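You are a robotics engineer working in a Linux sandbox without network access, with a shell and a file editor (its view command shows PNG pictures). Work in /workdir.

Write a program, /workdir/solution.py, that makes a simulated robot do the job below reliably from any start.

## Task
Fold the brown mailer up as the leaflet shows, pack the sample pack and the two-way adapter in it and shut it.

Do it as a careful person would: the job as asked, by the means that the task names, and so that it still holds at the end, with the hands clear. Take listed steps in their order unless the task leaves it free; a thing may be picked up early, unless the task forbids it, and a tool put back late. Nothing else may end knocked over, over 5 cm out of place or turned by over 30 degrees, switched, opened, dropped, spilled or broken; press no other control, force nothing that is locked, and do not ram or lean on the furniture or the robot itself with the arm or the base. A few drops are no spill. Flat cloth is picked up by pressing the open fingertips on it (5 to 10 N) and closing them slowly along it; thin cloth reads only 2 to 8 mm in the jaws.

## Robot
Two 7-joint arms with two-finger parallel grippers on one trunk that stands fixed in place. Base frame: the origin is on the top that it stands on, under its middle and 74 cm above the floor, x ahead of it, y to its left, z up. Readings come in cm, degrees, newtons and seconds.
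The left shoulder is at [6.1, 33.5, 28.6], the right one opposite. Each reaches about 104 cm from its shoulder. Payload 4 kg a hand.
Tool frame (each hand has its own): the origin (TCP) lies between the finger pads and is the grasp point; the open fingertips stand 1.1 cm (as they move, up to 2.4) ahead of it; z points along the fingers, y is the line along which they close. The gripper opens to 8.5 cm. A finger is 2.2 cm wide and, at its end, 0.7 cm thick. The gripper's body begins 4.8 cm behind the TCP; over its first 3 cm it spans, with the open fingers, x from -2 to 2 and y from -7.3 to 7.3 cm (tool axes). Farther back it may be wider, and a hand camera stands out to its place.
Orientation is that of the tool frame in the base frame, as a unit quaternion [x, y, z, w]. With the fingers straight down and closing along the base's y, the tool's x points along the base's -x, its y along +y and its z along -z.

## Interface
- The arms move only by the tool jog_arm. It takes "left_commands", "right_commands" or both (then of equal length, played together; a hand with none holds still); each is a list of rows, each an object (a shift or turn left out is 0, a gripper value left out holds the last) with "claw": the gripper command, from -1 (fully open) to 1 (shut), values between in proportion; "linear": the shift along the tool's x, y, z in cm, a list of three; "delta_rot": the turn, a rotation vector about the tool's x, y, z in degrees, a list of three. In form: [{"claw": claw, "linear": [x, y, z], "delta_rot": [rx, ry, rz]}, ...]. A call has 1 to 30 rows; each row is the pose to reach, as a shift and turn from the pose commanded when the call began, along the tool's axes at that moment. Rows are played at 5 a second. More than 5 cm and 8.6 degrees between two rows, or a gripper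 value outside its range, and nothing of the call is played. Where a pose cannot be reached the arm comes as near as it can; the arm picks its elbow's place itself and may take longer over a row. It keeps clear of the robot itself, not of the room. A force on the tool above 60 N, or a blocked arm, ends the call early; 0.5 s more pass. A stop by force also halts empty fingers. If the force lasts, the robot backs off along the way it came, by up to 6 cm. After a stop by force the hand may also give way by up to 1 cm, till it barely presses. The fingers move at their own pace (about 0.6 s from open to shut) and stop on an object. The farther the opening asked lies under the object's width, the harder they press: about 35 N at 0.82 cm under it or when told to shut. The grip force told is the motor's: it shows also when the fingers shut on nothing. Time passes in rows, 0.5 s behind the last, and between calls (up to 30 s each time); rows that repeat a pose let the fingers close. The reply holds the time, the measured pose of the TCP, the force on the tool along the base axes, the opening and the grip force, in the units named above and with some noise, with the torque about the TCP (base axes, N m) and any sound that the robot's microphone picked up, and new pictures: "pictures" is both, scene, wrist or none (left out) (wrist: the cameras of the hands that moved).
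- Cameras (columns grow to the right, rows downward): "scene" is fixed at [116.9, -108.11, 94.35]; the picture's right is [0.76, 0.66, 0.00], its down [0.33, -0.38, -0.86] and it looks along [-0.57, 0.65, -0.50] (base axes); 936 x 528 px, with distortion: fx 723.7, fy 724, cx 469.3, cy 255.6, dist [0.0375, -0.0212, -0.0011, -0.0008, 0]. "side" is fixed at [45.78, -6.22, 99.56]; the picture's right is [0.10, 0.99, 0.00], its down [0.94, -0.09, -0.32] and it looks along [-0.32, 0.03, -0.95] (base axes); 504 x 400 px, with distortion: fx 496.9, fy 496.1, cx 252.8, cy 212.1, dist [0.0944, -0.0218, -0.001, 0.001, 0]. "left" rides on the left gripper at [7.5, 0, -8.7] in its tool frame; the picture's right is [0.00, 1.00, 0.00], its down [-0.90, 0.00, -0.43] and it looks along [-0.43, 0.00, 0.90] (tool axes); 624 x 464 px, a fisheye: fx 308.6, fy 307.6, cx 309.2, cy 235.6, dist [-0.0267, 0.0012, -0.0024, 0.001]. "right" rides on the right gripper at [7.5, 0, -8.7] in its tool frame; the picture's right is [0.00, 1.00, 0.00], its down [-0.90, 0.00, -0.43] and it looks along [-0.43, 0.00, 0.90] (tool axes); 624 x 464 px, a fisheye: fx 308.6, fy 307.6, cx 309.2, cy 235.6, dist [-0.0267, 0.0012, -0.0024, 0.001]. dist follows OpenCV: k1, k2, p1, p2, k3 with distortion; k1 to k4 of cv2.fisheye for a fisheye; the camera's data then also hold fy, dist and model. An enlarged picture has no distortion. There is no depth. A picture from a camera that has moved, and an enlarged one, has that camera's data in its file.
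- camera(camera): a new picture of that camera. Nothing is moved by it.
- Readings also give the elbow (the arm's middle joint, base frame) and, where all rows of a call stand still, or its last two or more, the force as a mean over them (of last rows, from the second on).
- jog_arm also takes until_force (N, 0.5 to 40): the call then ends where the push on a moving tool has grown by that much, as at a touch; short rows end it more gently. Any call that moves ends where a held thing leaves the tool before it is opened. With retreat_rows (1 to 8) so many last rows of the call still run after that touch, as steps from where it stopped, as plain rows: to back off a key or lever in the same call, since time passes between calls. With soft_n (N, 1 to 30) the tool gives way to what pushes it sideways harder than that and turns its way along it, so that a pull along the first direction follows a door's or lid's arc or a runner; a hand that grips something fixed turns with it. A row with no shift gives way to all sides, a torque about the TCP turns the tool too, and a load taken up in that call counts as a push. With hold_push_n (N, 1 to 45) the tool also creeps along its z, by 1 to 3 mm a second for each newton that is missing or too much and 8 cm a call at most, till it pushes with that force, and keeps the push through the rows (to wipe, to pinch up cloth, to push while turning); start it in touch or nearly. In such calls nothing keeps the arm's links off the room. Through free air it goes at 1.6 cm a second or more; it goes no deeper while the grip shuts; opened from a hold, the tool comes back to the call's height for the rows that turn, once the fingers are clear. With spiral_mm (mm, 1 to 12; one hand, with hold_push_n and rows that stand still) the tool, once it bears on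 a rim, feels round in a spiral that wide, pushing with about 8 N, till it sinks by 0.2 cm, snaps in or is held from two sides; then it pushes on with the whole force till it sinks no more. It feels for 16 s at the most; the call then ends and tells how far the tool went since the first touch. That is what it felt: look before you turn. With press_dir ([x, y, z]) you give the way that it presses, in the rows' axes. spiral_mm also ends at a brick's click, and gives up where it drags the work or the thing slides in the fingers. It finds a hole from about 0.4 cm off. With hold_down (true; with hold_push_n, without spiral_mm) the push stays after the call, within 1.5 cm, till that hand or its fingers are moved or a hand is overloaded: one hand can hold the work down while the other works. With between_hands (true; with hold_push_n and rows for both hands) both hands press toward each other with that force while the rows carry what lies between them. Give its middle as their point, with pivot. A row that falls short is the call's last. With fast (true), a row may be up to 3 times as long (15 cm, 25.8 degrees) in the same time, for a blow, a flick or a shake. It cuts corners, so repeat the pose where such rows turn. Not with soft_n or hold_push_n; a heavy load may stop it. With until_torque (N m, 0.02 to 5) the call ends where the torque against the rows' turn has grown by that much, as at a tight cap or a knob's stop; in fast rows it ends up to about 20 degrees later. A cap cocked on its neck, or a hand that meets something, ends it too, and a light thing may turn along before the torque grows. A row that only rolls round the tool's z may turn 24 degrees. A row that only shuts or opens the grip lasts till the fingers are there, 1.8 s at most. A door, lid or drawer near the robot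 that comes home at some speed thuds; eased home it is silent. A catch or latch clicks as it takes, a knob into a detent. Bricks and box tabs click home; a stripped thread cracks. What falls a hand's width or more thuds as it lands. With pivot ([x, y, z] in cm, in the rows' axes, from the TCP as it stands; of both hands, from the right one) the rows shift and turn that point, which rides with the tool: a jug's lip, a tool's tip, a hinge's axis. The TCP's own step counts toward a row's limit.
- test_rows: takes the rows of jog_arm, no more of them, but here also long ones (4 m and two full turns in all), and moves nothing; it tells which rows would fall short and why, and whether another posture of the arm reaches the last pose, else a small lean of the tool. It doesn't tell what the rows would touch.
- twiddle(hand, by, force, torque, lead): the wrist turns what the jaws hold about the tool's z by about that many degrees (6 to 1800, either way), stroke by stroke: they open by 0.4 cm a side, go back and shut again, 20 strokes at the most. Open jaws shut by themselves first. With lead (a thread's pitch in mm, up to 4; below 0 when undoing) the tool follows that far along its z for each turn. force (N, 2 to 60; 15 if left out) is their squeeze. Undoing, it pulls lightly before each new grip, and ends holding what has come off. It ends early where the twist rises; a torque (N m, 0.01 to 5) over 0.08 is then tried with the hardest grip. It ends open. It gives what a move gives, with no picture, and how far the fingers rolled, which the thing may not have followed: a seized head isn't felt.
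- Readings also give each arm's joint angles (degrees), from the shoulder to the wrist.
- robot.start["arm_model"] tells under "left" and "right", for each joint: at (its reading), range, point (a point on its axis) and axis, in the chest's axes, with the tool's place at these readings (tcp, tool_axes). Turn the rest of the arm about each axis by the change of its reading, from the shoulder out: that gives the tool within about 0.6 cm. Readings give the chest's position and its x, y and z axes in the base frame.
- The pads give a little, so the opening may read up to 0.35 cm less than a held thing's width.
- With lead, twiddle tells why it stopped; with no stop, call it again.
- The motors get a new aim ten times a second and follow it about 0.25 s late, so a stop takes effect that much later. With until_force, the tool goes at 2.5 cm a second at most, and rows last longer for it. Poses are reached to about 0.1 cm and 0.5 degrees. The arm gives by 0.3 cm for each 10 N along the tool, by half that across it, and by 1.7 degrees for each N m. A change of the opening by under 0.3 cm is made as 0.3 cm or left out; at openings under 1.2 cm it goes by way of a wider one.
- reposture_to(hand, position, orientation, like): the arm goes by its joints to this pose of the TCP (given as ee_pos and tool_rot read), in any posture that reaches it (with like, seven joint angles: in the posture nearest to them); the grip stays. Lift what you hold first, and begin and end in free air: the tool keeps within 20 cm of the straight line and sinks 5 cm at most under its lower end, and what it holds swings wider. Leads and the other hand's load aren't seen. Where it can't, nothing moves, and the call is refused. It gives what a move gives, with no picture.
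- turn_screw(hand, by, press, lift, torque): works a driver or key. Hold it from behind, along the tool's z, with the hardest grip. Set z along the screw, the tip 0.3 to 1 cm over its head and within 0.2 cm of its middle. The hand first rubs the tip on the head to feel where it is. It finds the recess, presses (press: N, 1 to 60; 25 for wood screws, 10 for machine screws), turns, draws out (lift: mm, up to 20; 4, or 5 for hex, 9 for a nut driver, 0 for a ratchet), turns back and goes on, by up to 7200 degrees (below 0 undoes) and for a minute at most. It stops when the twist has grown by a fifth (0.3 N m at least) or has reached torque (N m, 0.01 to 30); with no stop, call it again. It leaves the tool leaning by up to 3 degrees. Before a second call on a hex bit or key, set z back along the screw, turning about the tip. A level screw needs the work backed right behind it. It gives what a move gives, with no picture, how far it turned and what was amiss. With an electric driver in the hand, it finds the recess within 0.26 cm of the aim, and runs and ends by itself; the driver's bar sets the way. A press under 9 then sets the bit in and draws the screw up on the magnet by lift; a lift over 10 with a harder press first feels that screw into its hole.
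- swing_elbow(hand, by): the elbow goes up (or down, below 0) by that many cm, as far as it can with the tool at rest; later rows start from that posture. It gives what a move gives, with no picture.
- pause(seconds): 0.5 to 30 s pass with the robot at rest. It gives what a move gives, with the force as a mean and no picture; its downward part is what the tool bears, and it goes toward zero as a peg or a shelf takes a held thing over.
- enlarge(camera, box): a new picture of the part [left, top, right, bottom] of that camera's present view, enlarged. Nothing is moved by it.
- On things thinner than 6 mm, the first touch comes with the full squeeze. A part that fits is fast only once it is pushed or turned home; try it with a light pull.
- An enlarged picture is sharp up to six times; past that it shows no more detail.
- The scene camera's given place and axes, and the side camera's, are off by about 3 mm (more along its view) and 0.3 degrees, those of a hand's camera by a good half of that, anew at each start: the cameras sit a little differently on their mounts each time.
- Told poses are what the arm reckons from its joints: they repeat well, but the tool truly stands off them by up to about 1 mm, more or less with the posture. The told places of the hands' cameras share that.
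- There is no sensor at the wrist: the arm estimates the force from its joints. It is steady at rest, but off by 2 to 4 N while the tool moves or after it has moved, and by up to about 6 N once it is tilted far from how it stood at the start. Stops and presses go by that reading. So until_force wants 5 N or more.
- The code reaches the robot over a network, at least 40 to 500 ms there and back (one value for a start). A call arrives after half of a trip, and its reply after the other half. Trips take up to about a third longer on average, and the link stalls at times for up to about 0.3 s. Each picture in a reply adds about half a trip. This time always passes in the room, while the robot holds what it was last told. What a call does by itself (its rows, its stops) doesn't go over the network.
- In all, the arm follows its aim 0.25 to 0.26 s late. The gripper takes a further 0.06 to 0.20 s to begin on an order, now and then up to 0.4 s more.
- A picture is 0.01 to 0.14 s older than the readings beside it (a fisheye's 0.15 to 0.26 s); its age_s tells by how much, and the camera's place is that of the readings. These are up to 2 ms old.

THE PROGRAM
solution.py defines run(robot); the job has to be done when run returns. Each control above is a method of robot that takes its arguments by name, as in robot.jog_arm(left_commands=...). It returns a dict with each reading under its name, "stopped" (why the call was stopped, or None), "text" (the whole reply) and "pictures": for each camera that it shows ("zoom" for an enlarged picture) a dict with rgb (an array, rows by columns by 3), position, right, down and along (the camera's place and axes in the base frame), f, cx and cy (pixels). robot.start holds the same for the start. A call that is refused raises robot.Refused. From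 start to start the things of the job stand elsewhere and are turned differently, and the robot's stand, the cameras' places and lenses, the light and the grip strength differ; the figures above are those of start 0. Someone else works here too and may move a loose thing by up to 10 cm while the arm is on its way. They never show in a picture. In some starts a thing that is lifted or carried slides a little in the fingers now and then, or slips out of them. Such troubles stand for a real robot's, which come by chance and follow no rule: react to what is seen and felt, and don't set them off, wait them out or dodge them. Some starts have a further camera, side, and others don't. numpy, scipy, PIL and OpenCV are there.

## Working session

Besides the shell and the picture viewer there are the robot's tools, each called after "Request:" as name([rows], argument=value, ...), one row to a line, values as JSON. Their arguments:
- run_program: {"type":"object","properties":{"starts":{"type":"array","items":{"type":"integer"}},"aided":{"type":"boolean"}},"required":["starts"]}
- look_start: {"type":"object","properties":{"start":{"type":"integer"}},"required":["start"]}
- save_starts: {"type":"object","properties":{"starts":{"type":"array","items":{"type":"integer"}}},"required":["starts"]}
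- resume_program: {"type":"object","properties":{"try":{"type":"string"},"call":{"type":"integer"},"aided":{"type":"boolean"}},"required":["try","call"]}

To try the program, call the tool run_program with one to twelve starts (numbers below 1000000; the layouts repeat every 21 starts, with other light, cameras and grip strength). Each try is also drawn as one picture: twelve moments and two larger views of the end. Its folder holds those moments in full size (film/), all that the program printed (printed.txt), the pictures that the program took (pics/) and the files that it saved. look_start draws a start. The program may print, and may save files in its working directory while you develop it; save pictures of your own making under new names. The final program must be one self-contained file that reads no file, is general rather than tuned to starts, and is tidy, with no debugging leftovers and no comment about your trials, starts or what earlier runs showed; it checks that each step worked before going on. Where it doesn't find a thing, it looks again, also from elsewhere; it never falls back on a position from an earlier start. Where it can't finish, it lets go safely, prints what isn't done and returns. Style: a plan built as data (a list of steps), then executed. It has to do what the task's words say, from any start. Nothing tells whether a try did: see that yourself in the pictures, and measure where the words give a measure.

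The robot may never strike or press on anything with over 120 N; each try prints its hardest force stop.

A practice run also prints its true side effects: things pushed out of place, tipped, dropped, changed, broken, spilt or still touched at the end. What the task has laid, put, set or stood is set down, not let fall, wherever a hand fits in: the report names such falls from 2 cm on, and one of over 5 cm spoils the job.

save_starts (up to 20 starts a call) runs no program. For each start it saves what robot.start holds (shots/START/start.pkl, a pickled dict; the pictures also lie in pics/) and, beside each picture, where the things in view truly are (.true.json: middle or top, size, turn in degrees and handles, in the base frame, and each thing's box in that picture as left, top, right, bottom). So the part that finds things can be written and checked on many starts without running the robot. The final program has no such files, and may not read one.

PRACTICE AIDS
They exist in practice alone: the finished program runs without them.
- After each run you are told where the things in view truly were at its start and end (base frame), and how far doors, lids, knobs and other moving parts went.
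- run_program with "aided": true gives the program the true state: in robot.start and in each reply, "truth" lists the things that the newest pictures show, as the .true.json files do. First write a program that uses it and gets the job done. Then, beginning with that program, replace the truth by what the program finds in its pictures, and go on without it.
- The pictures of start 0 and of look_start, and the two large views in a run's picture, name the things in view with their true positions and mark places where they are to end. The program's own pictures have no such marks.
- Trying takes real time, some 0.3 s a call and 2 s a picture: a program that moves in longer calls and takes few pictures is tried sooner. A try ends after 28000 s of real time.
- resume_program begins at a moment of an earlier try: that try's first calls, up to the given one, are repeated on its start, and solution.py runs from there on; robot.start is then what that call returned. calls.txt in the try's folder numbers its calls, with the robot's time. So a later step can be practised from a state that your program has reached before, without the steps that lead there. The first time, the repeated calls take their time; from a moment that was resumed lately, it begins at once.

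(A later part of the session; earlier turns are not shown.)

Request:
run_program(starts=[2007,2004,2028,2049,2034,2036,2025,2031], aided=true)

```text
start 2007: the program ran to its end; ended at 462 s after 349 calls; force stops 1, the hardest at 60 N; side effects: mailer leaflet is still touched; picture: runs/069_start2007/film.png
truly, at the start (base frame, cm): brown mailer middle [9.7, 15.8, 0.2], turned -98.0 degrees; sample pack middle [23.1, 41.3, 1.0], turned 149.0 degrees; brown mailer inside top [10.1, 15.7, 0.3], turned -98.0 degrees; two-way adapter middle [19.3, -28.5, 1.0], turned 157.0 degrees; leaflet middle [51.9, 10.2, 13.3], turned -92.0 degrees; brown mailer tuck flap middle [35.9, 12.1, 0.2], turned to -0.0 degrees (shut 90.0, open 0.0); brown mailer right lid wing middle [26.1, 2.8, 0.2], turned to 0.0 degrees (shut 90.0, open 0.0); brown mailer lid middle [27.5, 13.3, 0.2], turned to -0.0 degrees (shut 90.0, open 0.0); marker pen middle [47.0, 50.0, 0.9], turned -78.0 degrees; brown mailer right back ear middle [16.9, 3.0, 0.2], turned to 0.0 degrees (shut 90.0, open 0.0); fuse carton middle [58.5, 48.5, 4.5], turned -92.0 degrees; brown mailer left lid wing middle [29.0, 23.7, 0.2], turned to 0.0 degrees (shut 90.0, open 0.0); brown mailer back wall middle [18.7, 14.5, 0.2], turned to -0.0 degrees (shut 90.0, open 0.0); fuse carton middle [58.0, 41.0, 4.5], turned -85.0 degrees; fuse carton middle [58.0, 56.0, 4.5], turned -87.0 degrees; brown mailer left back ear middle [20.2, 26.0, 0.2], turned to 0.0 degrees (shut 90.0, open 0.0)
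truly, at the end (base frame, cm): brown mailer middle [27.5, -1.1, 0.2], turned 87.0 degrees; sample pack middle [23.1, 41.3, 1.0], turned 149.0 degrees; brown mailer inside top [27.1, -1.1, 0.3], turned 87.0 degrees; two-way adapter middle [22.0, -36.0, 1.0], turned -180.0 degrees; brown mailer right front ear middle [31.3, 8.2, 3.2], turned to 79.5 degrees (shut 90.0, open 0.0); brown mailer right outer wall middle [28.0, 11.4, 0.2], turned to 0.0 degrees (shut 90.0, open 0.0); brown mailer right back ear middle [21.1, 8.4, 4.1], turned to 84.8 degrees (shut 90.0, open 0.0); brown mailer right wall top middle [28.2, 14.9, 0.2], turned to -0.0 degrees (shut 90.0, open 0.0); brown mailer front wall middle [33.5, -1.4, 3.3], turned to 88.4 degrees (shut 90.0, open 0.0); brown mailer right inner wall middle [28.4, 18.3, 0.2], turned to 0.0 degrees (shut 90.0, open 0.0); brown mailer left inner wall middle [26.7, -18.7, 4.7], turned to 3.8 degrees (shut 90.0, open 0.0); brown mailer back wall middle [19.0, -0.7, 2.0], turned to 36.3 degrees (shut 90.0, open 0.0); brown mailer left wall top middle [26.8, -16.8, 1.9], turned to 40.1 degrees (shut 90.0, open 0.0); brown mailer left front ear middle [30.4, -10.5, 3.2], turned to 84.0 degrees (shut 90.0, open 0.0); brown mailer right lid wing middle [12.3, 10.1, 7.3], turned to 0.3 degrees (shut 90.0, open 0.0); brown mailer left outer wall middle [26.9, -13.5, 0.9], turned to 13.0 degrees (shut 90.0, open 0.0)
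truly, parts that move: brown mailer tuck flap turns from 90 (shut) to 0 (open) degrees: -0 at the start, -0 to 0.2 on the way, 0.2 at the end; brown mailer right lid wing turns from 90 (shut) to 0 (open) degrees: 0 at the start, 0 to 0.3 on the way, 0.3 at the end; brown mailer lid turns from 90 (shut) to 0 (open) degrees: -0 at the start, -0.7 to 0.1 on the way, -0.7 at the end; brown mailer right back ear turns from 90 (shut) to 0 (open) degrees: 0 at the start, 0 to 147.2 on the way, 84.8 at the end; brown mailer left lid wing turns from 90 (shut) to 0 (open) degrees: 0 at the start, 0 to 0.7 on the way, 0.6 at the end; brown mailer back wall turns from 90 (shut) to 0 (open) degrees: -0 at the start, -0.1 to 87.6 on the way, 36.3 at the end; brown mailer left back ear turns from 90 (shut) to 0 (open) degrees: 0 at the start, 0 to 144.8 on the way, 83.3 at the end; brown mailer left outer wall turns from 90 (shut) to 0 (open) degrees: -0 at the start, -0 to 42 on the way, 13 at the end
Trouble with 'roll the first side wall in': the side flap is not between the fingers.
Trouble with 'roll the first side wall in': stopped in row 5 (left hand): the arm was blocked (forearm on something outside); the commanded pose is now the measured one.
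Trouble with 'roll the first side wall in': stopped in row 2 (left hand): the arm was blocked; the commanded pose is now the measured one.
Trouble with 'roll the first side wall in': stopped in row 3 (left hand): the arm was blocked (forearm on something outside); the commanded pose is now the measured one.
The left hand could not back off: stopped in row 2 (left hand): the force on the tool passed its limit at 60 N (the readings are from after the stop); the commanded pose is now the measured one.

start 2004: the program ran to its end; ended at 799 s after 529 calls; force stops 0; side effects: none; picture: runs/069_start2004/film.png
truly, at the start (base frame, cm): brown mailer middle [26.1, -1.2, 0.2], turned 113.0 degrees; sample pack middle [17.8, -30.6, 1.0], turned 97.0 degrees; brown mailer inside top [25.7, -1.4, 0.3], turned 113.0 degrees; two-way adapter middle [20.4, 25.7, 1.0], turned -62.0 degrees; brown mailer right front ear middle [29.8, 13.0, 0.2], turned to -0.0 degrees (shut 90.0, open 0.0); brown mailer front wall middle [34.4, 2.3, 0.2], turned to 0.0 degrees (shut 90.0, open 0.0); brown mailer left inner wall middle [33.6, -19.1, 0.2], turned to 0.0 degrees (shut 90.0, open 0.0); brown mailer left wall top middle [32.3, -15.9, 0.2], turned to 0.0 degrees (shut 90.0, open 0.0); brown mailer right outer wall middle [21.3, 10.3, 0.2], turned to -0.0 degrees (shut 90.0, open 0.0); brown mailer right wall top middle [19.9, 13.5, 0.2], turned to 0.0 degrees (shut 90.0, open 0.0); brown mailer right inner wall middle [18.6, 16.7, 0.2], turned to 0.0 degrees (shut 90.0, open 0.0); brown mailer left front ear middle [38.8, -8.5, 0.2], turned to -0.0 degrees (shut 90.0, open 0.0); brown mailer left outer wall middle [31.0, -12.7, 0.2], turned to -0.0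 degrees (shut 90.0, open 0.0); brown mailer left back ear middle [22.4, -15.4, 0.2], turned to 0.0 degrees (shut 90.0, open 0.0); brown mailer right back ear middle [13.4, 6.0, 0.2], turned to 0.0 degrees (shut 90.0, open 0.0); brown mailer back wall middle [17.8, -4.7, 0.2], turned to -0.0 degrees (shut 90.0, open 0.0)
truly, at the end (base frame, cm): brown mailer middle [29.0, -0.1, 0.2], turned 90.0 degrees; sample pack middle [29.3, -3.2, 1.3], turned -178.0 degrees; brown mailer inside top [28.6, -0.1, 0.3], turned 90.0 degrees; two-way adapter middle [30.2, 3.5, 1.3], turned -1.0 degrees; brown mailer right wall top middle [28.9, 8.9, 6.4], turned to 93.2 degrees (shut 90.0, open 0.0); brown mailer left wall top middle [29.0, -9.1, 6.4], turned to 93.9 degrees (shut 90.0, open 0.0); brown mailer right outer wall middle [28.9, 9.3, 3.3], turned to 89.6 degrees (shut 90.0, open 0.0); brown mailer right lid wing middle [28.8, 8.2, 4.0], turned to 89.0 degrees (shut 90.0, open 0.0); brown mailer left outer wall middle [29.0, -9.4, 3.3], turned to 89.6 degrees (shut 90.0, open 0.0); brown mailer left lid wing middle [28.8, -8.4, 4.0], turned to 87.9 degrees (shut 90.0, open 0.0); brown mailer right front ear middle [32.3, 8.9, 3.2], turned to 89.5 degrees (shut 90.0, open 0.0); brown mailer left front ear middle [32.3, -9.1, 3.2], turned to 89.5 degrees (shut 90.0, open 0.0); brown mailer right inner wall middle [28.9, 8.6, 3.3], turned to 86.2 degrees (shut 90.0, open 0.0); brown mailer left inner wall middle [29.0, -8.8, 3.3], turned to 86.5 degrees (shut 90.0, open 0.0); brown mailer right back ear middle [25.7, 8.9, 3.2], turned to 89.5 degrees (shut 90.0, open 0.0); brown mailer left back ear middle [25.7, -9.1, 3.2], turned to 89.5 degrees (shut 90.0, open 0.0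)
truly, parts that move: brown mailer right front ear turns from 90 (shut) to 0 (open) degrees: -0 at the start, -55.5 to 149.4 on the way, 89.5 at the end; brown mailer front wall turns from 90 (shut) to 0 (open) degrees: 0 at the start, 0 to 154.2 on the way, 89.4 at the end; brown mailer left inner wall turns from 90 (shut) to 0 (open) degrees: 0 at the start, 0 to 110.1 on the way, 86.5 at the end; brown mailer left wall top turns from 90 (shut) to 0 (open) degrees: 0 at the start, 0 to 98.6 on the way, 93.9 at the end; brown mailer right outer wall turns from 90 (shut) to 0 (open) degrees: -0 at the start, -0 to 90.4 on the way, 89.6 at the end; brown mailer right wall top turns from 90 (shut) to 0 (open) degrees: 0 at the start, 0 to 98.2 on the way, 93.2 at the end; brown mailer right inner wall turns from 90 (shut) to 0 (open) degrees: 0 at the start, 0 to 109 on the way, 86.2 at the end; brown mailer left front ear turns from 90 (shut) to 0 (open) degrees: -0 at the start, -55.5 to 150.3 on the way, 89.5 at the end

start 2028: the program ran to its end; ended at 783 s after 544 calls; force stops 0; side effects: none; picture: runs/069_start2028/film.png
truly, at the start (base frame, cm): brown mailer middle [9.7, 15.8, 0.2], turned -98.0 degrees; sample pack middle [23.1, 41.3, 1.0], turned 149.0 degrees; brown mailer inside top [10.1, 15.7, 0.3], turned -98.0 degrees; two-way adapter middle [19.3, -28.5, 1.0], turned 157.0 degrees; leaflet middle [51.9, 10.2, 13.3], turned -92.0 degrees; marker pen middle [47.0, 50.0, 0.9], turned -78.0 degrees; fuse carton middle [58.5, 48.5, 4.5], turned -92.0 degrees; fuse carton middle [58.0, 41.0, 4.5], turned -85.0 degrees; fuse carton middle [58.0, 56.0, 4.5], turned -87.0 degrees; brown mailer right lid wing middle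 [26.1, 2.8, 0.2], turned to 0.0 degrees (shut 90.0, open 0.0); brown mailer tuck flap middle [35.9, 12.1, 0.2], turned to -0.0 degrees (shut 90.0, open 0.0); brown mailer lid middle [27.5, 13.3, 0.2], turned to -0.0 degrees (shut 90.0, open 0.0); brown mailer right back ear middle [16.9, 3.0, 0.2], turned to 0.0 degrees (shut 90.0, open 0.0); brown mailer back wall middle [18.7, 14.5, 0.2], turned to -0.0 degrees (shut 90.0, open 0.0); grip carton middle [58.5, -20.0, 4.5], turned -94.0 degrees; brown mailer left lid wing middle [29.0, 23.7, 0.2], turned to 0.0 degrees (shut 90.0, open 0.0)
truly, at the end (base frame, cm): brown mailer middle [21.1, -0.2, 0.2], turned 91.0 degrees; sample pack middle [21.4, 2.9, 1.3], turned 179.0 degrees; brown mailer inside top [20.7, -0.2, 0.3], turned 91.0 degrees; two-way adapter middle [20.7, -3.8, 1.3], turned -178.0 degrees; brown mailer left wall top middle [21.2, -9.2, 6.4], turned to 93.8 degrees (shut 90.0, open 0.0); brown mailer right wall top middle [21.0, 8.9, 6.4], turned to 93.1 degrees (shut 90.0, open 0.0); brown mailer right front ear middle [24.2, 8.9, 3.2], turned to 89.5 degrees (shut 90.0, open 0.0); brown mailer left front ear middle [24.5, -9.1, 3.2], turned to 89.5 degrees (shut 90.0, open 0.0); brown mailer left outer wall middle [21.2, -9.5, 3.3], turned to 89.6 degrees (shut 90.0, open 0.0); brown mailer left lid wing middle [21.0, -8.4, 4.1], turned to 87.9 degrees (shut 90.0, open 0.0); brown mailer right outer wall middle [20.9, 9.2, 3.3], turned to 89.6 degrees (shut 90.0, open 0.0); brown mailer right lid wing middle [20.8, 8.1, 4.1], turned to 89.0 degrees (shut 90.0, open 0.0); brown mailer left inner wall middle [21.2, -8.8, 3.3], turned to 86.6 degrees (shut 90.0, open 0.0); brown mailer right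 inner wall middle [21.0, 8.5, 3.3], turned to 86.2 degrees (shut 90.0, open 0.0); brown mailer left back ear middle [17.9, -9.2, 3.2], turned to 89.5 degrees (shut 90.0, open 0.0); brown mailer right back ear middle [17.7, 8.8, 3.2], turned to 89.5 degrees (shut 90.0, open 0.0)
truly, parts that move: brown mailer right lid wing turns from 90 (shut) to 0 (open) degrees: 0 at the start, 0 to 97.7 on the way, 89 at the end; brown mailer tuck flap turns from 90 (shut) to 0 (open) degrees: -0 at the start, -0 to 114.8 on the way, 88.6 at the end; brown mailer lid turns from 90 (shut) to 0 (open) degrees: -0 at the start, -2.9 to 90.9 on the way, 90.9 at the end; brown mailer right back ear turns from 90 (shut) to 0 (open) degrees: 0 at the start, -0.1 to 145.7 on the way, 89.5 at the end; brown mailer back wall turns from 90 (shut) to 0 (open) degrees: -0 at the start, -0.2 to 91.3 on the way, 89.7 at the end; brown mailer left lid wing turns from 90 (shut) to 0 (open) degrees: 0 at the start, -0.1 to 97.8 on the way, 87.9 at the end; brown mailer left back ear turns from 90 (shut) to 0 (open) degrees: 0 at the start, 0 to 145.7 on the way, 89.5 at the end; brown mailer left inner wall turns from 90 (shut) to 0 (open) degrees: 0 at the start, 0 to 114.4 on the way, 86.6 at the end

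start 2049: the program ran to its end; ended at 797 s after 541 calls; force stops 0; side effects: none; picture: runs/069_start2049/film.png
truly, at the start (base frame, cm): brown mailer middle [9.7, 15.8, 0.2], turned -98.0 degrees; sample pack middle [23.1, 41.3, 1.0], turned 149.0 degrees; brown mailer inside top [10.1, 15.7, 0.3], turned -98.0 degrees; two-way adapter middle [19.3, -28.5, 1.0], turned 157.0 degrees; fuse carton middle [58.0, 56.0, 4.5], turned -87.0 degrees; fuse carton middle [58.5, 48.5, 4.5], turned -92.0 degrees; marker pen middle [47.0, 50.0, 0.9], turned -78.0 degrees; leaflet middle [51.9, 10.2, 13.3], turned -92.0 degrees; fuse carton middle [58.0, 41.0, 4.5], turned -85.0 degrees; brown mailer tuck flap middle [35.9, 12.1, 0.2], turned to -0.0 degrees (shut 90.0, open 0.0); brown mailer right lid wing middle [26.1, 2.8, 0.2], turned to 0.0 degrees (shut 90.0, open 0.0); brown mailer lid middle [27.5, 13.3, 0.2], turned to -0.0 degrees (shut 90.0, open 0.0); brown mailer right back ear middle [16.9, 3.0, 0.2], turned to 0.0 degrees (shut 90.0, open 0.0); brown mailer back wall middle [18.7, 14.5, 0.2], turned to -0.0 degrees (shut 90.0, open 0.0); brown mailer left lid wing middle [29.0, 23.7, 0.2], turned to 0.0 degrees (shut 90.0, open 0.0); grip carton middle [58.5, -20.0, 4.5], turned -94.0 degrees
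truly, at the end (base frame, cm): brown mailer middle [20.9, -0.2, 0.2], turned 90.0 degrees; sample pack middle [21.3, 2.8, 1.3], turned 177.0 degrees; brown mailer inside top [20.5, -0.2, 0.3], turned 90.0 degrees; two-way adapter middle [19.6, -3.8, 1.3], turned -179.0 degrees; brown mailer right wall top middle [21.0, 8.8, 6.4], turned to 92.9 degrees (shut 90.0, open 0.0); brown mailer left wall top middle [20.9, -9.2, 6.4], turned to 93.7 degrees (shut 90.0, open 0.0); brown mailer left front ear middle [24.2, -9.2, 3.2], turned to 89.5 degrees (shut 90.0, open 0.0); brown mailer right front ear middle [24.3, 8.8, 3.2], turned to 89.5 degrees (shut 90.0, open 0.0); brown mailer right outer wall middle [21.0, 9.2, 3.3], turned to 89.6 degrees (shut 90.0, open 0.0); brown mailer left lid wing middle [20.8, -8.5, 4.1], turned to 88.0 degrees (shut 90.0, open 0.0); brown mailer left outer wall middle [20.9, -9.6, 3.3], turned to 89.6 degrees (shut 90.0, open 0.0); brown mailer right lid wing middle [20.9, 8.0, 4.1], turned to 89.0 degrees (shut 90.0, open 0.0); brown mailer right inner wall middle [21.0, 8.4, 3.3], turned to 86.4 degrees (shut 90.0, open 0.0); brown mailer left inner wall middle [20.9, -8.9, 3.3], turned to 86.6 degrees (shut 90.0, open 0.0); brown mailer right back ear middle [17.7, 8.8, 3.2], turned to 89.5 degrees (shut 90.0, open 0.0); brown mailer left back ear middle [17.6, -9.2, 3.2], turned to 89.5 degrees (shut 90.0, open 0.0)
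truly, parts that move: brown mailer tuck flap turns from 90 (shut) to 0 (open) degrees: -0 at the start, -0 to 116 on the way, 88.9 at the end; brown mailer right lid wing turns from 90 (shut) to 0 (open) degrees: 0 at the start, 0 to 97.7 on the way, 89 at the end; brown mailer lid turns from 90 (shut) to 0 (open) degrees: -0 at the start, -2.8 to 90.6 on the way, 90.6 at the end; brown mailer right back ear turns from 90 (shut) to 0 (open) degrees: 0 at the start, -0.1 to 146.6 on the way, 89.5 at the end; brown mailer back wall turns from 90 (shut) to 0 (open) degrees: -0 at the start, -0.2 to 91.3 on the way, 89.8 at the end; brown mailer left lid wing turns from 90 (shut) to 0 (open) degrees: 0 at the start, 0 to 98.2 on the way, 88 at the end; brown mailer left back ear turns from 90 (shut) to 0 (open) degrees: 0 at the start, 0 to 144.9 on the way, 89.5 at the end; brown mailer left outer wall turns from 90 (shut) to 0 (open) degrees: -0 at the start, -0 to 90.4 on the way, 89.6 at the end

start 2034: the program ran to its end; ended at 852 s after 590 calls; force stops 0; side effects: none; picture: runs/069_start2034/film.png
truly, at the start (base frame, cm): brown mailer middle [13.9, 12.7, 0.2], turned 106.0 degrees; sample pack middle [9.3, -15.4, 1.0], turned 31.0 degrees; brown mailer inside top [13.6, 12.6, 0.3], turned 106.0 degrees; two-way adapter middle [-0.8, 46.9, 1.0], turned -67.0 degrees; brown mailer left front ear middle [25.7, 3.9, 0.2], turned to -0.0 degrees (shut 90.0, open 0.0); brown mailer left inner wall middle [19.2, -6.0, 0.2], turned to 0.0 degrees (shut 90.0, open 0.0); brown mailer left wall top middle [18.2, -2.7, 0.2], turned to 0.0 degrees (shut 90.0, open 0.0); brown mailer left outer wall middle [17.3, 0.6, 0.2], turned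 to -0.0 degrees (shut 90.0, open 0.0); brown mailer front wall middle [22.6, 15.1, 0.2], turned to 0.0 degrees (shut 90.0, open 0.0); brown mailer left back ear middle [8.5, -0.9, 0.2], turned to 0.0 degrees (shut 90.0, open 0.0); brown mailer right front ear middle [19.4, 26.3, 0.2], turned to -0.0 degrees (shut 90.0, open 0.0); brown mailer back wall middle [5.2, 10.2, 0.2], turned to -0.0 degrees (shut 90.0, open 0.0); brown mailer right outer wall middle [10.6, 24.7, 0.2], turned to -0.0 degrees (shut 90.0, open 0.0)
truly, at the end (base frame, cm): brown mailer middle [20.8, 0.0, 0.2], turned 89.0 degrees; sample pack middle [20.8, -3.2, 1.3], turned 1.0 degrees; brown mailer inside top [20.4, 0.0, 0.3], turned 89.0 degrees; two-way adapter middle [20.3, 3.6, 1.3], turned 179.0 degrees; brown mailer right wall top middle [20.9, 9.1, 6.4], turned to 93.8 degrees (shut 90.0, open 0.0); brown mailer left wall top middle [20.7, -9.0, 6.4], turned to 93.4 degrees (shut 90.0, open 0.0); brown mailer left front ear middle [24.0, -9.0, 3.2], turned to 89.5 degrees (shut 90.0, open 0.0); brown mailer right front ear middle [24.2, 9.0, 3.2], turned to 89.5 degrees (shut 90.0, open 0.0); brown mailer right outer wall middle [20.9, 9.4, 3.3], turned to 89.6 degrees (shut 90.0, open 0.0); brown mailer right lid wing middle [20.8, 8.3, 4.0], turned to 87.9 degrees (shut 90.0, open 0.0); brown mailer left outer wall middle [20.7, -9.3, 3.3], turned to 89.6 degrees (shut 90.0, open 0.0); brown mailer left lid wing middle [20.5, -8.2, 4.1], turned to 89.0 degrees (shut 90.0, open 0.0); brown mailer right inner wall middle [20.9, 8.7, 3.3], turned to 86.6 degrees (shut 90.0, open 0.0); brown mailer left inner wall middle [20.7, -8.6, 3.3], turned to 85.9 degrees (shut 90.0, open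 0.0); brown mailer right back ear middle [17.6, 9.1, 3.2], turned to 89.5 degrees (shut 90.0, open 0.0); brown mailer left back ear middle [17.4, -8.9, 3.2], turned to 89.5 degrees (shut 90.0, open 0.0)
truly, parts that move: brown mailer left front ear turns from 90 (shut) to 0 (open) degrees: -0 at the start, -41 to 147.7 on the way, 89.5 at the end; brown mailer left inner wall turns from 90 (shut) to 0 (open) degrees: 0 at the start, 0 to 108 on the way, 85.9 at the end; brown mailer left wall top turns from 90 (shut) to 0 (open) degrees: 0 at the start, 0 to 98.7 on the way, 93.4 at the end; brown mailer left outer wall turns from 90 (shut) to 0 (open) degrees: -0 at the start, -0 to 90.4 on the way, 89.6 at the end; brown mailer front wall turns from 90 (shut) to 0 (open) degrees: 0 at the start, 0 to 150.2 on the way, 89.5 at the end; brown mailer left back ear turns from 90 (shut) to 0 (open) degrees: 0 at the start, 0 to 145.8 on the way, 89.5 at the end; brown mailer right front ear turns from 90 (shut) to 0 (open) degrees: -0 at the start, -41 to 149 on the way, 89.5 at the end; brown mailer back wall turns from 90 (shut) to 0 (open) degrees: -0 at the start, -0 to 91.3 on the way, 89.5 at the end

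start 2036: the program ran to its end; ended at 592 s after 495 calls; force stops 0; side effects: none; picture: runs/069_start2036/film.png
truly, at the start (base frame, cm): brown mailer middle [23.4, 14.7, 0.2], turned 68.0 degrees; sample pack middle [11.7, -16.7, 1.0], turned 111.0 degrees; brown mailer inside top [23.0, 14.9, 0.3], turned 68.0 degrees; two-way adapter middle [17.1, 38.8, 1.0], turned 63.0 degrees; brown mailer left front ear middle [27.4, 0.6, 0.2], turned to -0.0 degrees (shut 90.0, open 0.0); brown mailer front wall middle [31.8, 11.4, 0.2], turned to 0.0 degrees (shut 90.0, open 0.0); brown mailer left outer wall middle [18.7, 3.1, 0.2], turned to -0.0 degrees (shut 90.0, open 0.0); brown mailer left wall top middle [17.5, -0.1, 0.2], turned to 0.0 degrees (shut 90.0, open 0.0); brown mailer right front ear middle [36.0, 22.2, 0.2], turned to -0.0 degrees (shut 90.0, open 0.0); brown mailer left inner wall middle [16.2, -3.3, 0.2], turned to 0.0 degrees (shut 90.0, open 0.0); brown mailer right outer wall middle [28.0, 26.3, 0.2], turned to -0.0 degrees (shut 90.0, open 0.0); brown mailer right inner wall middle [30.6, 32.8, 0.2], turned to 0.0 degrees (shut 90.0, open 0.0); brown mailer left back ear middle [10.8, 7.2, 0.2], turned to 0.0 degrees (shut 90.0, open 0.0); brown mailer back wall middle [15.0, 18.1, 0.2], turned to -0.0 degrees (shut 90.0, open 0.0); brown mailer right wall top middle [29.3, 29.6, 0.2], turned to 0.0 degrees (shut 90.0, open 0.0); brown mailer right back ear middle [19.4, 28.8, 0.2], turned to 0.0 degrees (shut 90.0, open 0.0)
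truly, at the end (base frame, cm): brown mailer middle [28.8, 0.0, 0.2], turned 90.0 degrees; sample pack middle [28.9, -3.2, 1.3], turned 1.0 degrees; brown mailer inside top [28.4, 0.0, 0.3], turned 90.0 degrees; two-way adapter middle [29.3, 3.6, 1.3], turned -1.0 degrees; brown mailer left wall top middle [28.9, -9.0, 6.4], turned to 93.7 degrees (shut 90.0, open 0.0); brown mailer right wall top middle [28.8, 9.0, 6.4], turned to 93.1 degrees (shut 90.0, open 0.0); brown mailer left lid wing middle [28.7, -8.3, 4.1], turned to 87.9 degrees (shut 90.0, open 0.0); brown mailer left outer wall middle [28.9, -9.4, 3.3], turned to 89.6 degrees (shut 90.0, open 0.0); brown mailer right outer wall middle [28.8, 9.3, 3.3], turned to 89.6 degrees (shut 90.0, open 0.0); brown mailer right lid wing middle [28.7, 8.2, 4.1], turned to 89.0 degrees (shut 90.0, open 0.0); brown mailer left front ear middle [32.2, -9.0, 3.2], turned to 89.5 degrees (shut 90.0, open 0.0); brown mailer right front ear middle [32.1, 9.0, 3.2], turned to 89.5 degrees (shut 90.0, open 0.0); brown mailer left inner wall middle [28.9, -8.7, 3.3], turned to 86.7 degrees (shut 90.0, open 0.0); brown mailer right inner wall middle [28.8, 8.6, 3.3], turned to 86.2 degrees (shut 90.0, open 0.0); brown mailer left back ear middle [25.6, -9.0, 3.2], turned to 89.5 degrees (shut 90.0, open 0.0); brown mailer right back ear middle [25.5, 9.0, 3.2], turned to 89.5 degrees (shut 90.0, open 0.0)
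truly, parts that move: brown mailer left front ear turns from 90 (shut) to 0 (open) degrees: -0 at the start, -49.5 to 147.8 on the way, 89.5 at the end; brown mailer front wall turns from 90 (shut) to 0 (open) degrees: 0 at the start, 0 to 152.5 on the way, 89.7 at the end; brown mailer left outer wall turns from 90 (shut) to 0 (open) degrees: -0 at the start, -0 to 90.5 on the way, 89.6 at the end; brown mailer left wall top turns from 90 (shut) to 0 (open) degrees: 0 at the start, 0 to 98.1 on the way, 93.7 at the end; brown mailer right front ear turns from 90 (shut) to 0 (open) degrees: -0 at the start, -49.5 to 149.5 on the way, 89.5 at the end; brown mailer left inner wall turns from 90 (shut) to 0 (open) degrees: 0 at the start, 0 to 109.9 on the way, 86.7 at the end; brown mailer right outer wall turns from 90 (shut) to 0 (open) degrees: -0 at the start, -0 to 90.4 on the way, 89.6 at the end; brown mailer right inner wall turns from 90 (shut) to 0 (open) degrees: 0 at the start, 0 to 111.5 on the way, 86.2 at the end

start 2025: the program ran to its end; ended at 617 s after 522 calls; force stops 0; side effects: none; picture: runs/069_start2025/film.png
truly, at the start (base frame, cm): brown mailer middle [26.1, -1.2, 0.2], turned 113.0 degrees; sample pack middle [17.8, -30.6, 1.0], turned 97.0 degrees; brown mailer inside top [25.7, -1.4, 0.3], turned 113.0 degrees; two-way adapter middle [20.4, 25.7, 1.0], turned -62.0 degrees; brown mailer left inner wall middle [33.6, -19.1, 0.2], turned to 0.0 degrees (shut 90.0, open 0.0); brown mailer right front ear middle [29.8, 13.0, 0.2], turned to -0.0 degrees (shut 90.0, open 0.0); brown mailer left wall top middle [32.3, -15.9, 0.2], turned to 0.0 degrees (shut 90.0, open 0.0); brown mailer left front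 ear middle [38.8, -8.5, 0.2], turned to -0.0 degrees (shut 90.0, open 0.0); brown mailer left outer wall middle [31.0, -12.7, 0.2], turned to -0.0 degrees (shut 90.0, open 0.0); brown mailer front wall middle [34.4, 2.3, 0.2], turned to 0.0 degrees (shut 90.0, open 0.0); brown mailer left back ear middle [22.4, -15.4, 0.2], turned to 0.0 degrees (shut 90.0, open 0.0); brown mailer right outer wall middle [21.3, 10.3, 0.2], turned to -0.0 degrees (shut 90.0, open 0.0); brown mailer right wall top middle [19.9, 13.5, 0.2], turned to 0.0 degrees (shut 90.0, open 0.0); brown mailer right inner wall middle [18.6, 16.7, 0.2], turned to 0.0 degrees (shut 90.0, open 0.0); brown mailer back wall middle [17.8, -4.7, 0.2], turned to -0.0 degrees (shut 90.0, open 0.0); brown mailer left lid wing middle [13.6, -17.9, 0.2], turned to 0.0 degrees (shut 90.0, open 0.0)
truly, at the end (base frame, cm): brown mailer middle [28.6, -0.3, 0.2], turned 91.0 degrees; sample pack middle [29.1, -3.4, 1.3], turned -178.0 degrees; brown mailer inside top [28.2, -0.3, 0.3], turned 91.0 degrees; two-way adapter middle [29.8, 3.4, 1.3], turned 1.0 degrees; brown mailer right wall top middle [28.4, 8.7, 6.4], turned to 92.9 degrees (shut 90.0, open 0.0); brown mailer left wall top middle [28.8, -9.3, 6.4], turned to 93.7 degrees (shut 90.0, open 0.0); brown mailer left lid wing middle [28.6, -8.6, 4.0], turned to 87.9 degrees (shut 90.0, open 0.0); brown mailer right outer wall middle [28.4, 9.1, 3.3], turned to 89.6 degrees (shut 90.0, open 0.0); brown mailer right lid wing middle [28.3, 8.0, 4.0], turned to 89.0 degrees (shut 90.0, open 0.0); brown mailer left outer wall middle [28.8, -9.6, 3.3], turned to 89.6 degrees (shut 90.0, open 0.0); brown mailer right front ear middle [31.7, 8.8, 3.2],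 turned to 89.5 degrees (shut 90.0, open 0.0); brown mailer left front ear middle [32.1, -9.2, 3.2], turned to 89.5 degrees (shut 90.0, open 0.0); brown mailer left inner wall middle [28.8, -9.0, 3.3], turned to 86.7 degrees (shut 90.0, open 0.0); brown mailer right inner wall middle [28.4, 8.4, 3.3], turned to 86.4 degrees (shut 90.0, open 0.0); brown mailer left back ear middle [25.5, -9.4, 3.2], turned to 89.5 degrees (shut 90.0, open 0.0); brown mailer right back ear middle [25.1, 8.7, 3.2], turned to 89.5 degrees (shut 90.0, open 0.0)
truly, parts that move: brown mailer left inner wall turns from 90 (shut) to 0 (open) degrees: 0 at the start, 0 to 108.6 on the way, 86.7 at the end; brown mailer right front ear turns from 90 (shut) to 0 (open) degrees: -0 at the start, -58.5 to 147.6 on the way, 89.5 at the end; brown mailer left wall top turns from 90 (shut) to 0 (open) degrees: 0 at the start, 0 to 98.4 on the way, 93.7 at the end; brown mailer left front ear turns from 90 (shut) to 0 (open) degrees: -0 at the start, -58.5 to 147.2 on the way, 89.5 at the end; brown mailer left outer wall turns from 90 (shut) to 0 (open) degrees: -0 at the start, -0 to 90.4 on the way, 89.6 at the end; brown mailer front wall turns from 90 (shut) to 0 (open) degrees: 0 at the start, 0 to 155.1 on the way, 89.3 at the end; brown mailer left back ear turns from 90 (shut) to 0 (open) degrees: 0 at the start, 0 to 145.7 on the way, 89.5 at the end; brown mailer right outer wall turns from 90 (shut) to 0 (open) degrees: -0 at the start, -0 to 90.4 on the way, 89.6 at the end

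start 2031: the program ran to its end; ended at 731 s after 548 calls; force stops 0; side effects: none; picture: runs/069_start2031/film.png
truly, at the start (base frame, cm): brown mailer middle [16.7, -12.4, 0.2], turned 65.0 degrees; sample pack middle [20.9, -39.9, 1.0], turned 133.0 degrees; brown mailer inside top [16.4, -12.3, 0.3], turned 65.0 degrees; two-way adapter middle [0.3, 23.7, 1.0], turned 88.0 degrees; brown mailer right front ear middle [29.7, -5.6, 0.2], turned to -0.0 degrees (shut 90.0, open 0.0); brown mailer right inner wall middle [24.9, 5.2, 0.2], turned to 0.0 degrees (shut 90.0, open 0.0); brown mailer right wall top middle [23.4, 2.1, 0.2], turned to 0.0 degrees (shut 90.0, open 0.0); brown mailer right outer wall middle [22.0, -1.1, 0.2], turned to -0.0 degrees (shut 90.0, open 0.0); brown mailer front wall middle [24.9, -16.2, 0.2], turned to 0.0 degrees (shut 90.0, open 0.0); brown mailer right back ear middle [13.5, 1.9, 0.2], turned to 0.0 degrees (shut 90.0, open 0.0); brown mailer back wall middle [8.5, -8.6, 0.2], turned to -0.0 degrees (shut 90.0, open 0.0); brown mailer left front ear middle [19.9, -26.7, 0.2], turned to -0.0 degrees (shut 90.0, open 0.0); brown mailer right lid wing middle [4.8, 4.7, 0.2], turned to 0.0 degrees (shut 90.0, open 0.0); brown mailer left outer wall middle [11.5, -23.8, 0.2], turned to -0.0 degrees (shut 90.0, open 0.0)
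truly, at the end (base frame, cm): brown mailer middle [25.3, 0.3, 0.2], turned 89.0 degrees; sample pack middle [25.6, -2.9, 1.3], turned -180.0 degrees; brown mailer inside top [24.9, 0.3, 0.3], turned 89.0 degrees; two-way adapter middle [26.2, 3.9, 1.3], turned -3.0 degrees; brown mailer right wall top middle [25.5, 9.3, 6.4], turned to 93.7 degrees (shut 90.0, open 0.0); brown mailer left wall top middle [25.2, -8.7, 6.4], turned to 93.2 degrees (shut 90.0, open 0.0); brown mailer right front ear middle [28.7, 9.2, 3.2], turned to 89.5 degrees (shut 90.0, open 0.0); brown mailer left front ear middle [28.5, -8.8, 3.2], turned to 89.5 degrees (shut 90.0, open 0.0); brown mailer right outer wall middle [25.5, 9.6, 3.3], turned to 89.6 degrees (shut 90.0, open 0.0); brown mailer right lid wing middle [25.3, 8.6, 4.0], turned to 87.9 degrees (shut 90.0, open 0.0); brown mailer left outer wall middle [25.2, -9.1, 3.3], turned to 89.6 degrees (shut 90.0, open 0.0); brown mailer left lid wing middle [25.0, -8.0, 4.0], turned to 89.0 degrees (shut 90.0, open 0.0); brown mailer right inner wall middle [25.5, 9.0, 3.3], turned to 86.7 degrees (shut 90.0, open 0.0); brown mailer left inner wall middle [25.2, -8.4, 3.3], turned to 86.1 degrees (shut 90.0, open 0.0); brown mailer right back ear middle [22.2, 9.3, 3.2], turned to 89.5 degrees (shut 90.0, open 0.0); brown mailer left back ear middle [21.9, -8.7, 3.2], turned to 89.5 degrees (shut 90.0, open 0.0)
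truly, parts that move: brown mailer right front ear turns from 90 (shut) to 0 (open) degrees: -0 at the start, -27.9 to 147.8 on the way, 89.5 at the end; brown mailer right inner wall turns from 90 (shut) to 0 (open) degrees: 0 at the start, 0 to 110.5 on the way, 86.7 at the end; brown mailer right wall top turns from 90 (shut) to 0 (open) degrees: 0 at the start, 0 to 96.6 on the way, 93.7 at the end; brown mailer right outer wall turns from 90 (shut) to 0 (open) degrees: -0 at the start, -0 to 90.4 on the way, 89.6 at the end; brown mailer front wall turns from 90 (shut) to 0 (open) degrees: 0 at the start, 0 to 146.9 on the way, 90 at the end; brown mailer right back ear turns from 90 (shut) to 0 (open) degrees: 0 at the start, 0 to 147.6 on the way, 89.5 at the end; brown mailer back wall turns from 90 (shut) to 0 (open) degrees: -0 at the start, -0 to 91.2 on the way, 89.3 at the end; brown mailer left front ear turns from 90 (shut) to 0 (open) degrees: -0 at the start, -27.9 to 147.3 on the way, 89.5 at the end
Trouble with 'fold the second back ear in': the back ear does not stand.
```

```bash
cd /workdir; python3 sm.py 69 | cut -c1-200; python3 sm.py 69.2007 s 14 16 | cut -c1-190
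```

```text
069_start2004 worst err (0.18, '46') min support (0.8, '21')
  E37.8 fw89 feL86 beL87 feR85 beR85 fw81 fw88 bw0 bw48 bw52 bw52 bw85 bw89 feR86 !! feL86 !! lid0 lid1 lid1 lid64 lid48 tk62 lid90 tk90
  [24] DONE t797
069_start2007 worst err (1.03, '57') min support (0.49, '54')
  E28.6 beL85 lost:adapter17 lost:adapter18 fw90 feL86 feR85 beR85 fw82 fw89 bw0 bw49 bw52 bw52 bw87 feR86 bw39
  [16] !! Trouble with 'roll the first side wall in': the side flap is not between the fingers.
  [16] * #329 t443 swing_back_wall<roll_side fw=91 bw=30 feL=79 beL=84 b@[26.6,-0.8,1.0] 87/4 the left forearm leant on something, up to 41 N hardest press of base, trunk or arm so far: 33 N stopped i
  [16] !! Trouble with 'roll the first side wall in': stopped in row 5 (left hand): the arm was blocked (forearm on something outside); the commanded pose is now the measured one.
  [16] * #330 t444 retire<back_off  hardest press of base, trunk or arm so far: 33 N
  [16] * #337 t448 swing_back_wall<roll_side  the left forearm leant on something, up to 21 N hardest press of base, trunk or arm so far: 33 N stopped in row 2 (left hand): the arm was blocked; the co
  [16] !! Trouble with 'roll the first side wall in': stopped in row 2 (left hand): the arm was blocked; the commanded pose is now the measured one.
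  [16] * #338 t451 retire<back_off  hardest press of base, trunk or arm so far: 33 N
  [16] * #345 t455 swing_back_wall<roll_side b@[27.5,-1.2,1.5] 87/6 the left forearm leant on something, up to 61 N hardest press of base, trunk or arm so far: 40 N stopped in row 3 (left hand): the a
  [16] !! Trouble with 'roll the first side wall in': stopped in row 3 (left hand): the arm was blocked (forearm on something outside); the commanded pose is now the measured one.
  [16] * #346 t458 retire<back_off  the left forearm leant on something, up to 6 N hardest press of base, trunk or arm so far: 40 N
  [16] * #347 t460 let_go<back_off fw=88 bw=36 b@[27.5,-1.1,0.2] 87/0 the left forearm leant on something, up to 11 N hardest press of base, trunk or arm so far: 40 N
  [16] * #348 t461 let_go<back_off OR=13 the left forearm leant on something, up to 22 N hardest press of base, trunk or arm so far: 40 N stopped in row 2 (left hand): the force on the tool passed its
  [16] !! The left hand could not back off: stopped in row 2 (left hand): the force on the tool passed its limit at 60 N (the readings are from after the stop); the commanded pose is now the measured 
  [16] * #349 t462 retire<back_off  the left forearm leant on something, up to 18 N hardest press of base, trunk or arm so far: 40 N
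  [16] FAILED roll the first side wall in
069_start2025 worst err (0.15, '46') min support (0.74, '14')
  E37.8 fw89 feL86 beL87(83.3) feR87 beR84 fw80 fw89 bw-0 bw52 bw52 bw88 feR86 !! feL86 !! lid1 lid1 lid1 lid63 lid49 tk63 lid90 tk90
  [24] DONE t616
069_start2028 worst err (0.17, '57') min support (0.76, '83')
  E28.6 beL85 lost:sample11 lost:sample12 fw88 feL86 feR86 beR87 fw81 fw88 bw0 bw51 bw51 bw88 feR86 !! feL86 !! lid0 lost:sample61 lost:sample62 lid0 lid0 lid66 lid48 tk64 lid90 tk90
  [24] DONE t782
069_start2031 worst err (0.18, '11') min support (0.77, '34')
  E32.8 fw86 lost:adapter18 lost:adapter19 feR87 beR85 feL86 beL1 beL87 fw78 fw85 fw85 fw85 bw-0 bw49 bw52 bw52 bw85 bw88 feL86 !! feR86 !! lid1 lid-0 lid0 lid64 lid49 tk46(62.1) lid90 tk90
  [12] !! Trouble with 'fold the second back ear in': the back ear does not stand.
  [24] DONE t730
069_start2034 worst err (0.19, '71') min support (0.71, '47')
  lost:adapter2 E28.0 lost:sample9 lost:sample10 lost:adapter13 lost:adapter14 lost:adapter15 fw85 fw90 lost:adapter28 lost:adapter29 lost:adapter30 lost:adapter31 lost:adapter32 lost:adapter33 lost:a
  [24] DONE t851
069_start2036 worst err (0.18, '46') min support (0.83, '60')
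  E37.8 fw88 feL85 beL86 feR86 beR87 fw80 fw88 bw0 bw50 bw50 bw87 bw89 feR86 !! feL86 !! lid-0 lid-0 lid-0 lid64 lid49 tk61 lid90 tk90
  [24] DONE t591
069_start2049 worst err (0.21, '58') min support (0.65, '61')
  E28.4 beL85 fw89 lost:adapter28 lost:adapter29 feL85 feR86 beR86 fw81 fw88 bw0 bw47 bw52 bw52 bw86 bw88 feR86 !! feL86 !! lid0 lid0 lid0 lid64 lid50 tk59 lid90 tk90
  [24] DONE t796
== 14 fold the back wall up [[17, 34, -11], [76, 16, 38]] #232 t320
L 42 #235 hold_floor<raise_back s0.86 err -0.07,0.08,0.0 
L 43 #238 s0.85 err -0.07,0.09,0.0 
A bw 0.3 true 0.0
. #241 t331 pinch<take_back_ear beR=90
. #242 t333 swing_back_wall<raise_back RF(-5,1,4)w0.3 bw=49
L 44 #245 s0.95 err -0.09,0.04,0.0
A bw 48.8 true 48.9
. #246 t336 swing_back_wall<raise_back RF(-4,1,5)w0.3 bw=52
L 45 #249 s0.91 err -0.03,0.13,0.1
A bw 52.0 true 52.0
L 46 #254 s0.90 err -0.01,-0.05,0.3
A bw 51.7 true 51.9
. #257 t351 pinch<take_back_ear beL=90
. #258 t352 let_go<raise_back beR=84
L 47 #263 press_floor<raise_back s0.96 err 0.01,0.04,0.4 
L 48 #268 press_floor<raise_back s0.96 err -0.15,-0.10,0.3 
. #269 t363 swing_back_wall<raise_back bw=87
L 49 #272 s0.95 err -0.18,-0.05,0.5
A bw 87.3 true 87.4
== 15 bring the mailer before the robot [[37, 50, 13], [56, 15, 12]] #274 t369
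L 50 #277 centre_box s0.84 err -0.18,0.08,-0.3
. #280 t376 pinch<take_back_ear beR=90
. #281 t380 slide_held<centre_box b@[26.3,-0.1,0.2] 90/0
L 51 #284 centre_box s0.88 err -0.20,-0.02,-0.1
. #285 t383 let_go<centre_box beR=84
. #286 t384 let_go<centre_box RF(-6,-2,1)w2.5 
== 16 roll the first side wall in [[39, 50, 10], [41, 7, 11]] #287 t388
L 52 #293 side_state<roll_side s0.92 err -0.16,0.06,0.0
L 53 #296 s0.93 err -0.16,0.05,0.0
A feR 86.0 true 84.5
. #299 t400 raise_side<roll_side bw=43 feL=83 beL=86 b@[26.2,0.0,1.4] 89/9
. #300 t401 raise_side<roll_side RF(-0,-12,2)w0.0 feL=86 beL=88 OR=2 TR=2 IR=2 b@[26.2,0.9,1.1] 90/9
. #301 t402 raise_side<roll_side LF(-2,9,-1)w0.3 RF(-1,-9,4)w0.0 bw=36 beL=92 OR=0 TR=15 IR=15 b@[26.3,0.6,0.4] 89/2
. #303 t408 raise_side<roll_side OR=42 TR=74
. #304 t412 bend_over<roll_side fw=87 OR=20 TR=41 IR=4
. #305 t415 bend_over<roll_side b@[26.4,0.4,0.3] 90/1
. #311 t423 squeeze_side<roll_side RF(-6,-1,1)w1.4 
!! Trouble with 'roll the first side wall in': the side flap is not between the fingers.
L 54 #324 side_state<roll_side s0.49 err -0.31,-0.13,1.1 bw+46 lid-3
. #325 t438 swing_back_wall<roll_side LF(-6,3,17)w0.3 bw=38 b@[26.4,0.2,0.2] 91/0
L 55 #328 s0.58 err -0.11,-0.12,-0.4 bw+45 lid-4
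A bw 38.9 true 38.1
* #329 t443 swing_back_wall<roll_side fw=91 bw=30 feL=79 beL=84 b@[26.6,-0.8,1.0] 87/4 the left forearm leant on something, up to 41 N hardest press of base, trunk or arm so far: 33 N stoppe
!! Trouble with 'roll the first side wall in': stopped in row 5 (left hand): the arm was blocked (forearm on something outside); the commanded pose is now the measured one.
* #330 t444 retire<back_off  hardest press of base, trunk or arm so far: 33 N
L 56 #336 side_state<roll_side s0.51 err -0.15,-0.30,0.7 fw-3 bw+4
* #337 t448 swing_back_wall<roll_side  the left forearm leant on something, up to 21 N hardest press of base, trunk or arm so far: 33 N stopped in row 2 (left hand): the arm was blocked; the
!! Trouble with 'roll the first side wall in': stopped in row 2 (left hand): the arm was blocked; the commanded pose is now the measured one.
* #338 t451 retire<back_off  hardest press of base, trunk or arm so far: 33 N
L 57 #344 side_state<roll_side s0.52 err -0.72,0.74,3.4 fw-7 bw+6
* #345 t455 swing_back_wall<roll_side b@[27.5,-1.2,1.5] 87/6 the left forearm leant on something, up to 61 N hardest press of base, trunk or arm so far: 40 N stopped in row 3 (left hand): th
!! Trouble with 'roll the first side wall in': stopped in row 3 (left hand): the arm was blocked (forearm on something outside); the commanded pose is now the measured one.
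* #346 t458 retire<back_off  the left forearm leant on something, up to 6 N hardest press of base, trunk or arm so far: 40 N
* #347 t460 let_go<back_off fw=88 bw=36 b@[27.5,-1.1,0.2] 87/0 the left forearm leant on something, up to 11 N hardest press of base, trunk or arm so far: 40 N
* #348 t461 let_go<back_off OR=13 the left forearm leant on something, up to 22 N hardest press of base, trunk or arm so far: 40 N stopped in row 2 (left hand): the force on the tool passed 
!! The left hand could not back off: stopped in row 2 (left hand): the force on the tool passed its limit at 60 N (the readings are from after the stop); the commanded pose is now the measur
* #349 t462 retire<back_off  the left forearm leant on something, up to 18 N hardest press of base, trunk or arm so far: 40 N
FAILED roll the first side wall in
END 
```

```bash
cd /workdir && python3 sm.py 69.2031 s 12 12 | cut -c1-170; python3 sm.py 69.2031 s 23 23 | cut -c1-150|tail -8; grep -c "does not stand" runs/0[56]*/printed.txt | grep -v ":0"
```

```text
== 12 fold the second back ear in [[66, 14, 33], [15, 36, -20]] #177 t243
L 33 #180 hold_floor<fold_back_ear s0.90 err -0.00,-0.07,0.0
. #184 t253 catch_edge<lift_flap LF(0,5,4)w0.0 
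. #185 t254 catch_edge<lift_flap LF(1,7,4)w0.0 
. #186 t255 catch_edge<lift_flap LF(-0,8,5)w0.0 
. #187 t256 catch_edge<lift_flap LF(0,9,5)w0.0 
L 34 #196 s0.77 err 0.01,-0.04,0.1
A beL 0.7 true 0.4
!! Trouble with 'fold the second back ear in': the back ear does not stand.
L 35 #200 hold_floor<fold_back_ear s0.87 err 0.03,-0.04,0.0
. #203 t285 catch_edge<lift_flap LF(0,8,6)w0.0 
. #204 t286 catch_edge<lift_flap LF(1,10,8)w0.0 
. #205 t290 lift_flap<stand_back_ear LF(0,9,6)w0.0 beL=45
. #206 t291 lift_flap<stand_back_ear beL=19
. #207 t295 crease_flap<stand_back_ear beL=148
. #209 t302 crease_flap<stand_back_ear beL=85
L 36 #213 s0.86 err 0.07,-0.10,0.1
A beL 86.6 true 84.9
. #517 t688 crease_tuck lid=74 tk=26
. #518 t693 crease_tuck lid=46 tk=108
. #520 t699 crease_tuck lid=49 tk=62
. #521 t701 crease_tuck TR=93
L 79 #524 s0.93 err 0.09,0.02,0.4
A lid 48.7 true 48.8
L 80 #527 s0.93 err 0.09,0.01,0.4
A tk 46.2 true 62.1
runs/056_start224/printed.txt:1
runs/068_start2004/printed.txt:1
runs/069_start2031/printed.txt:1
```

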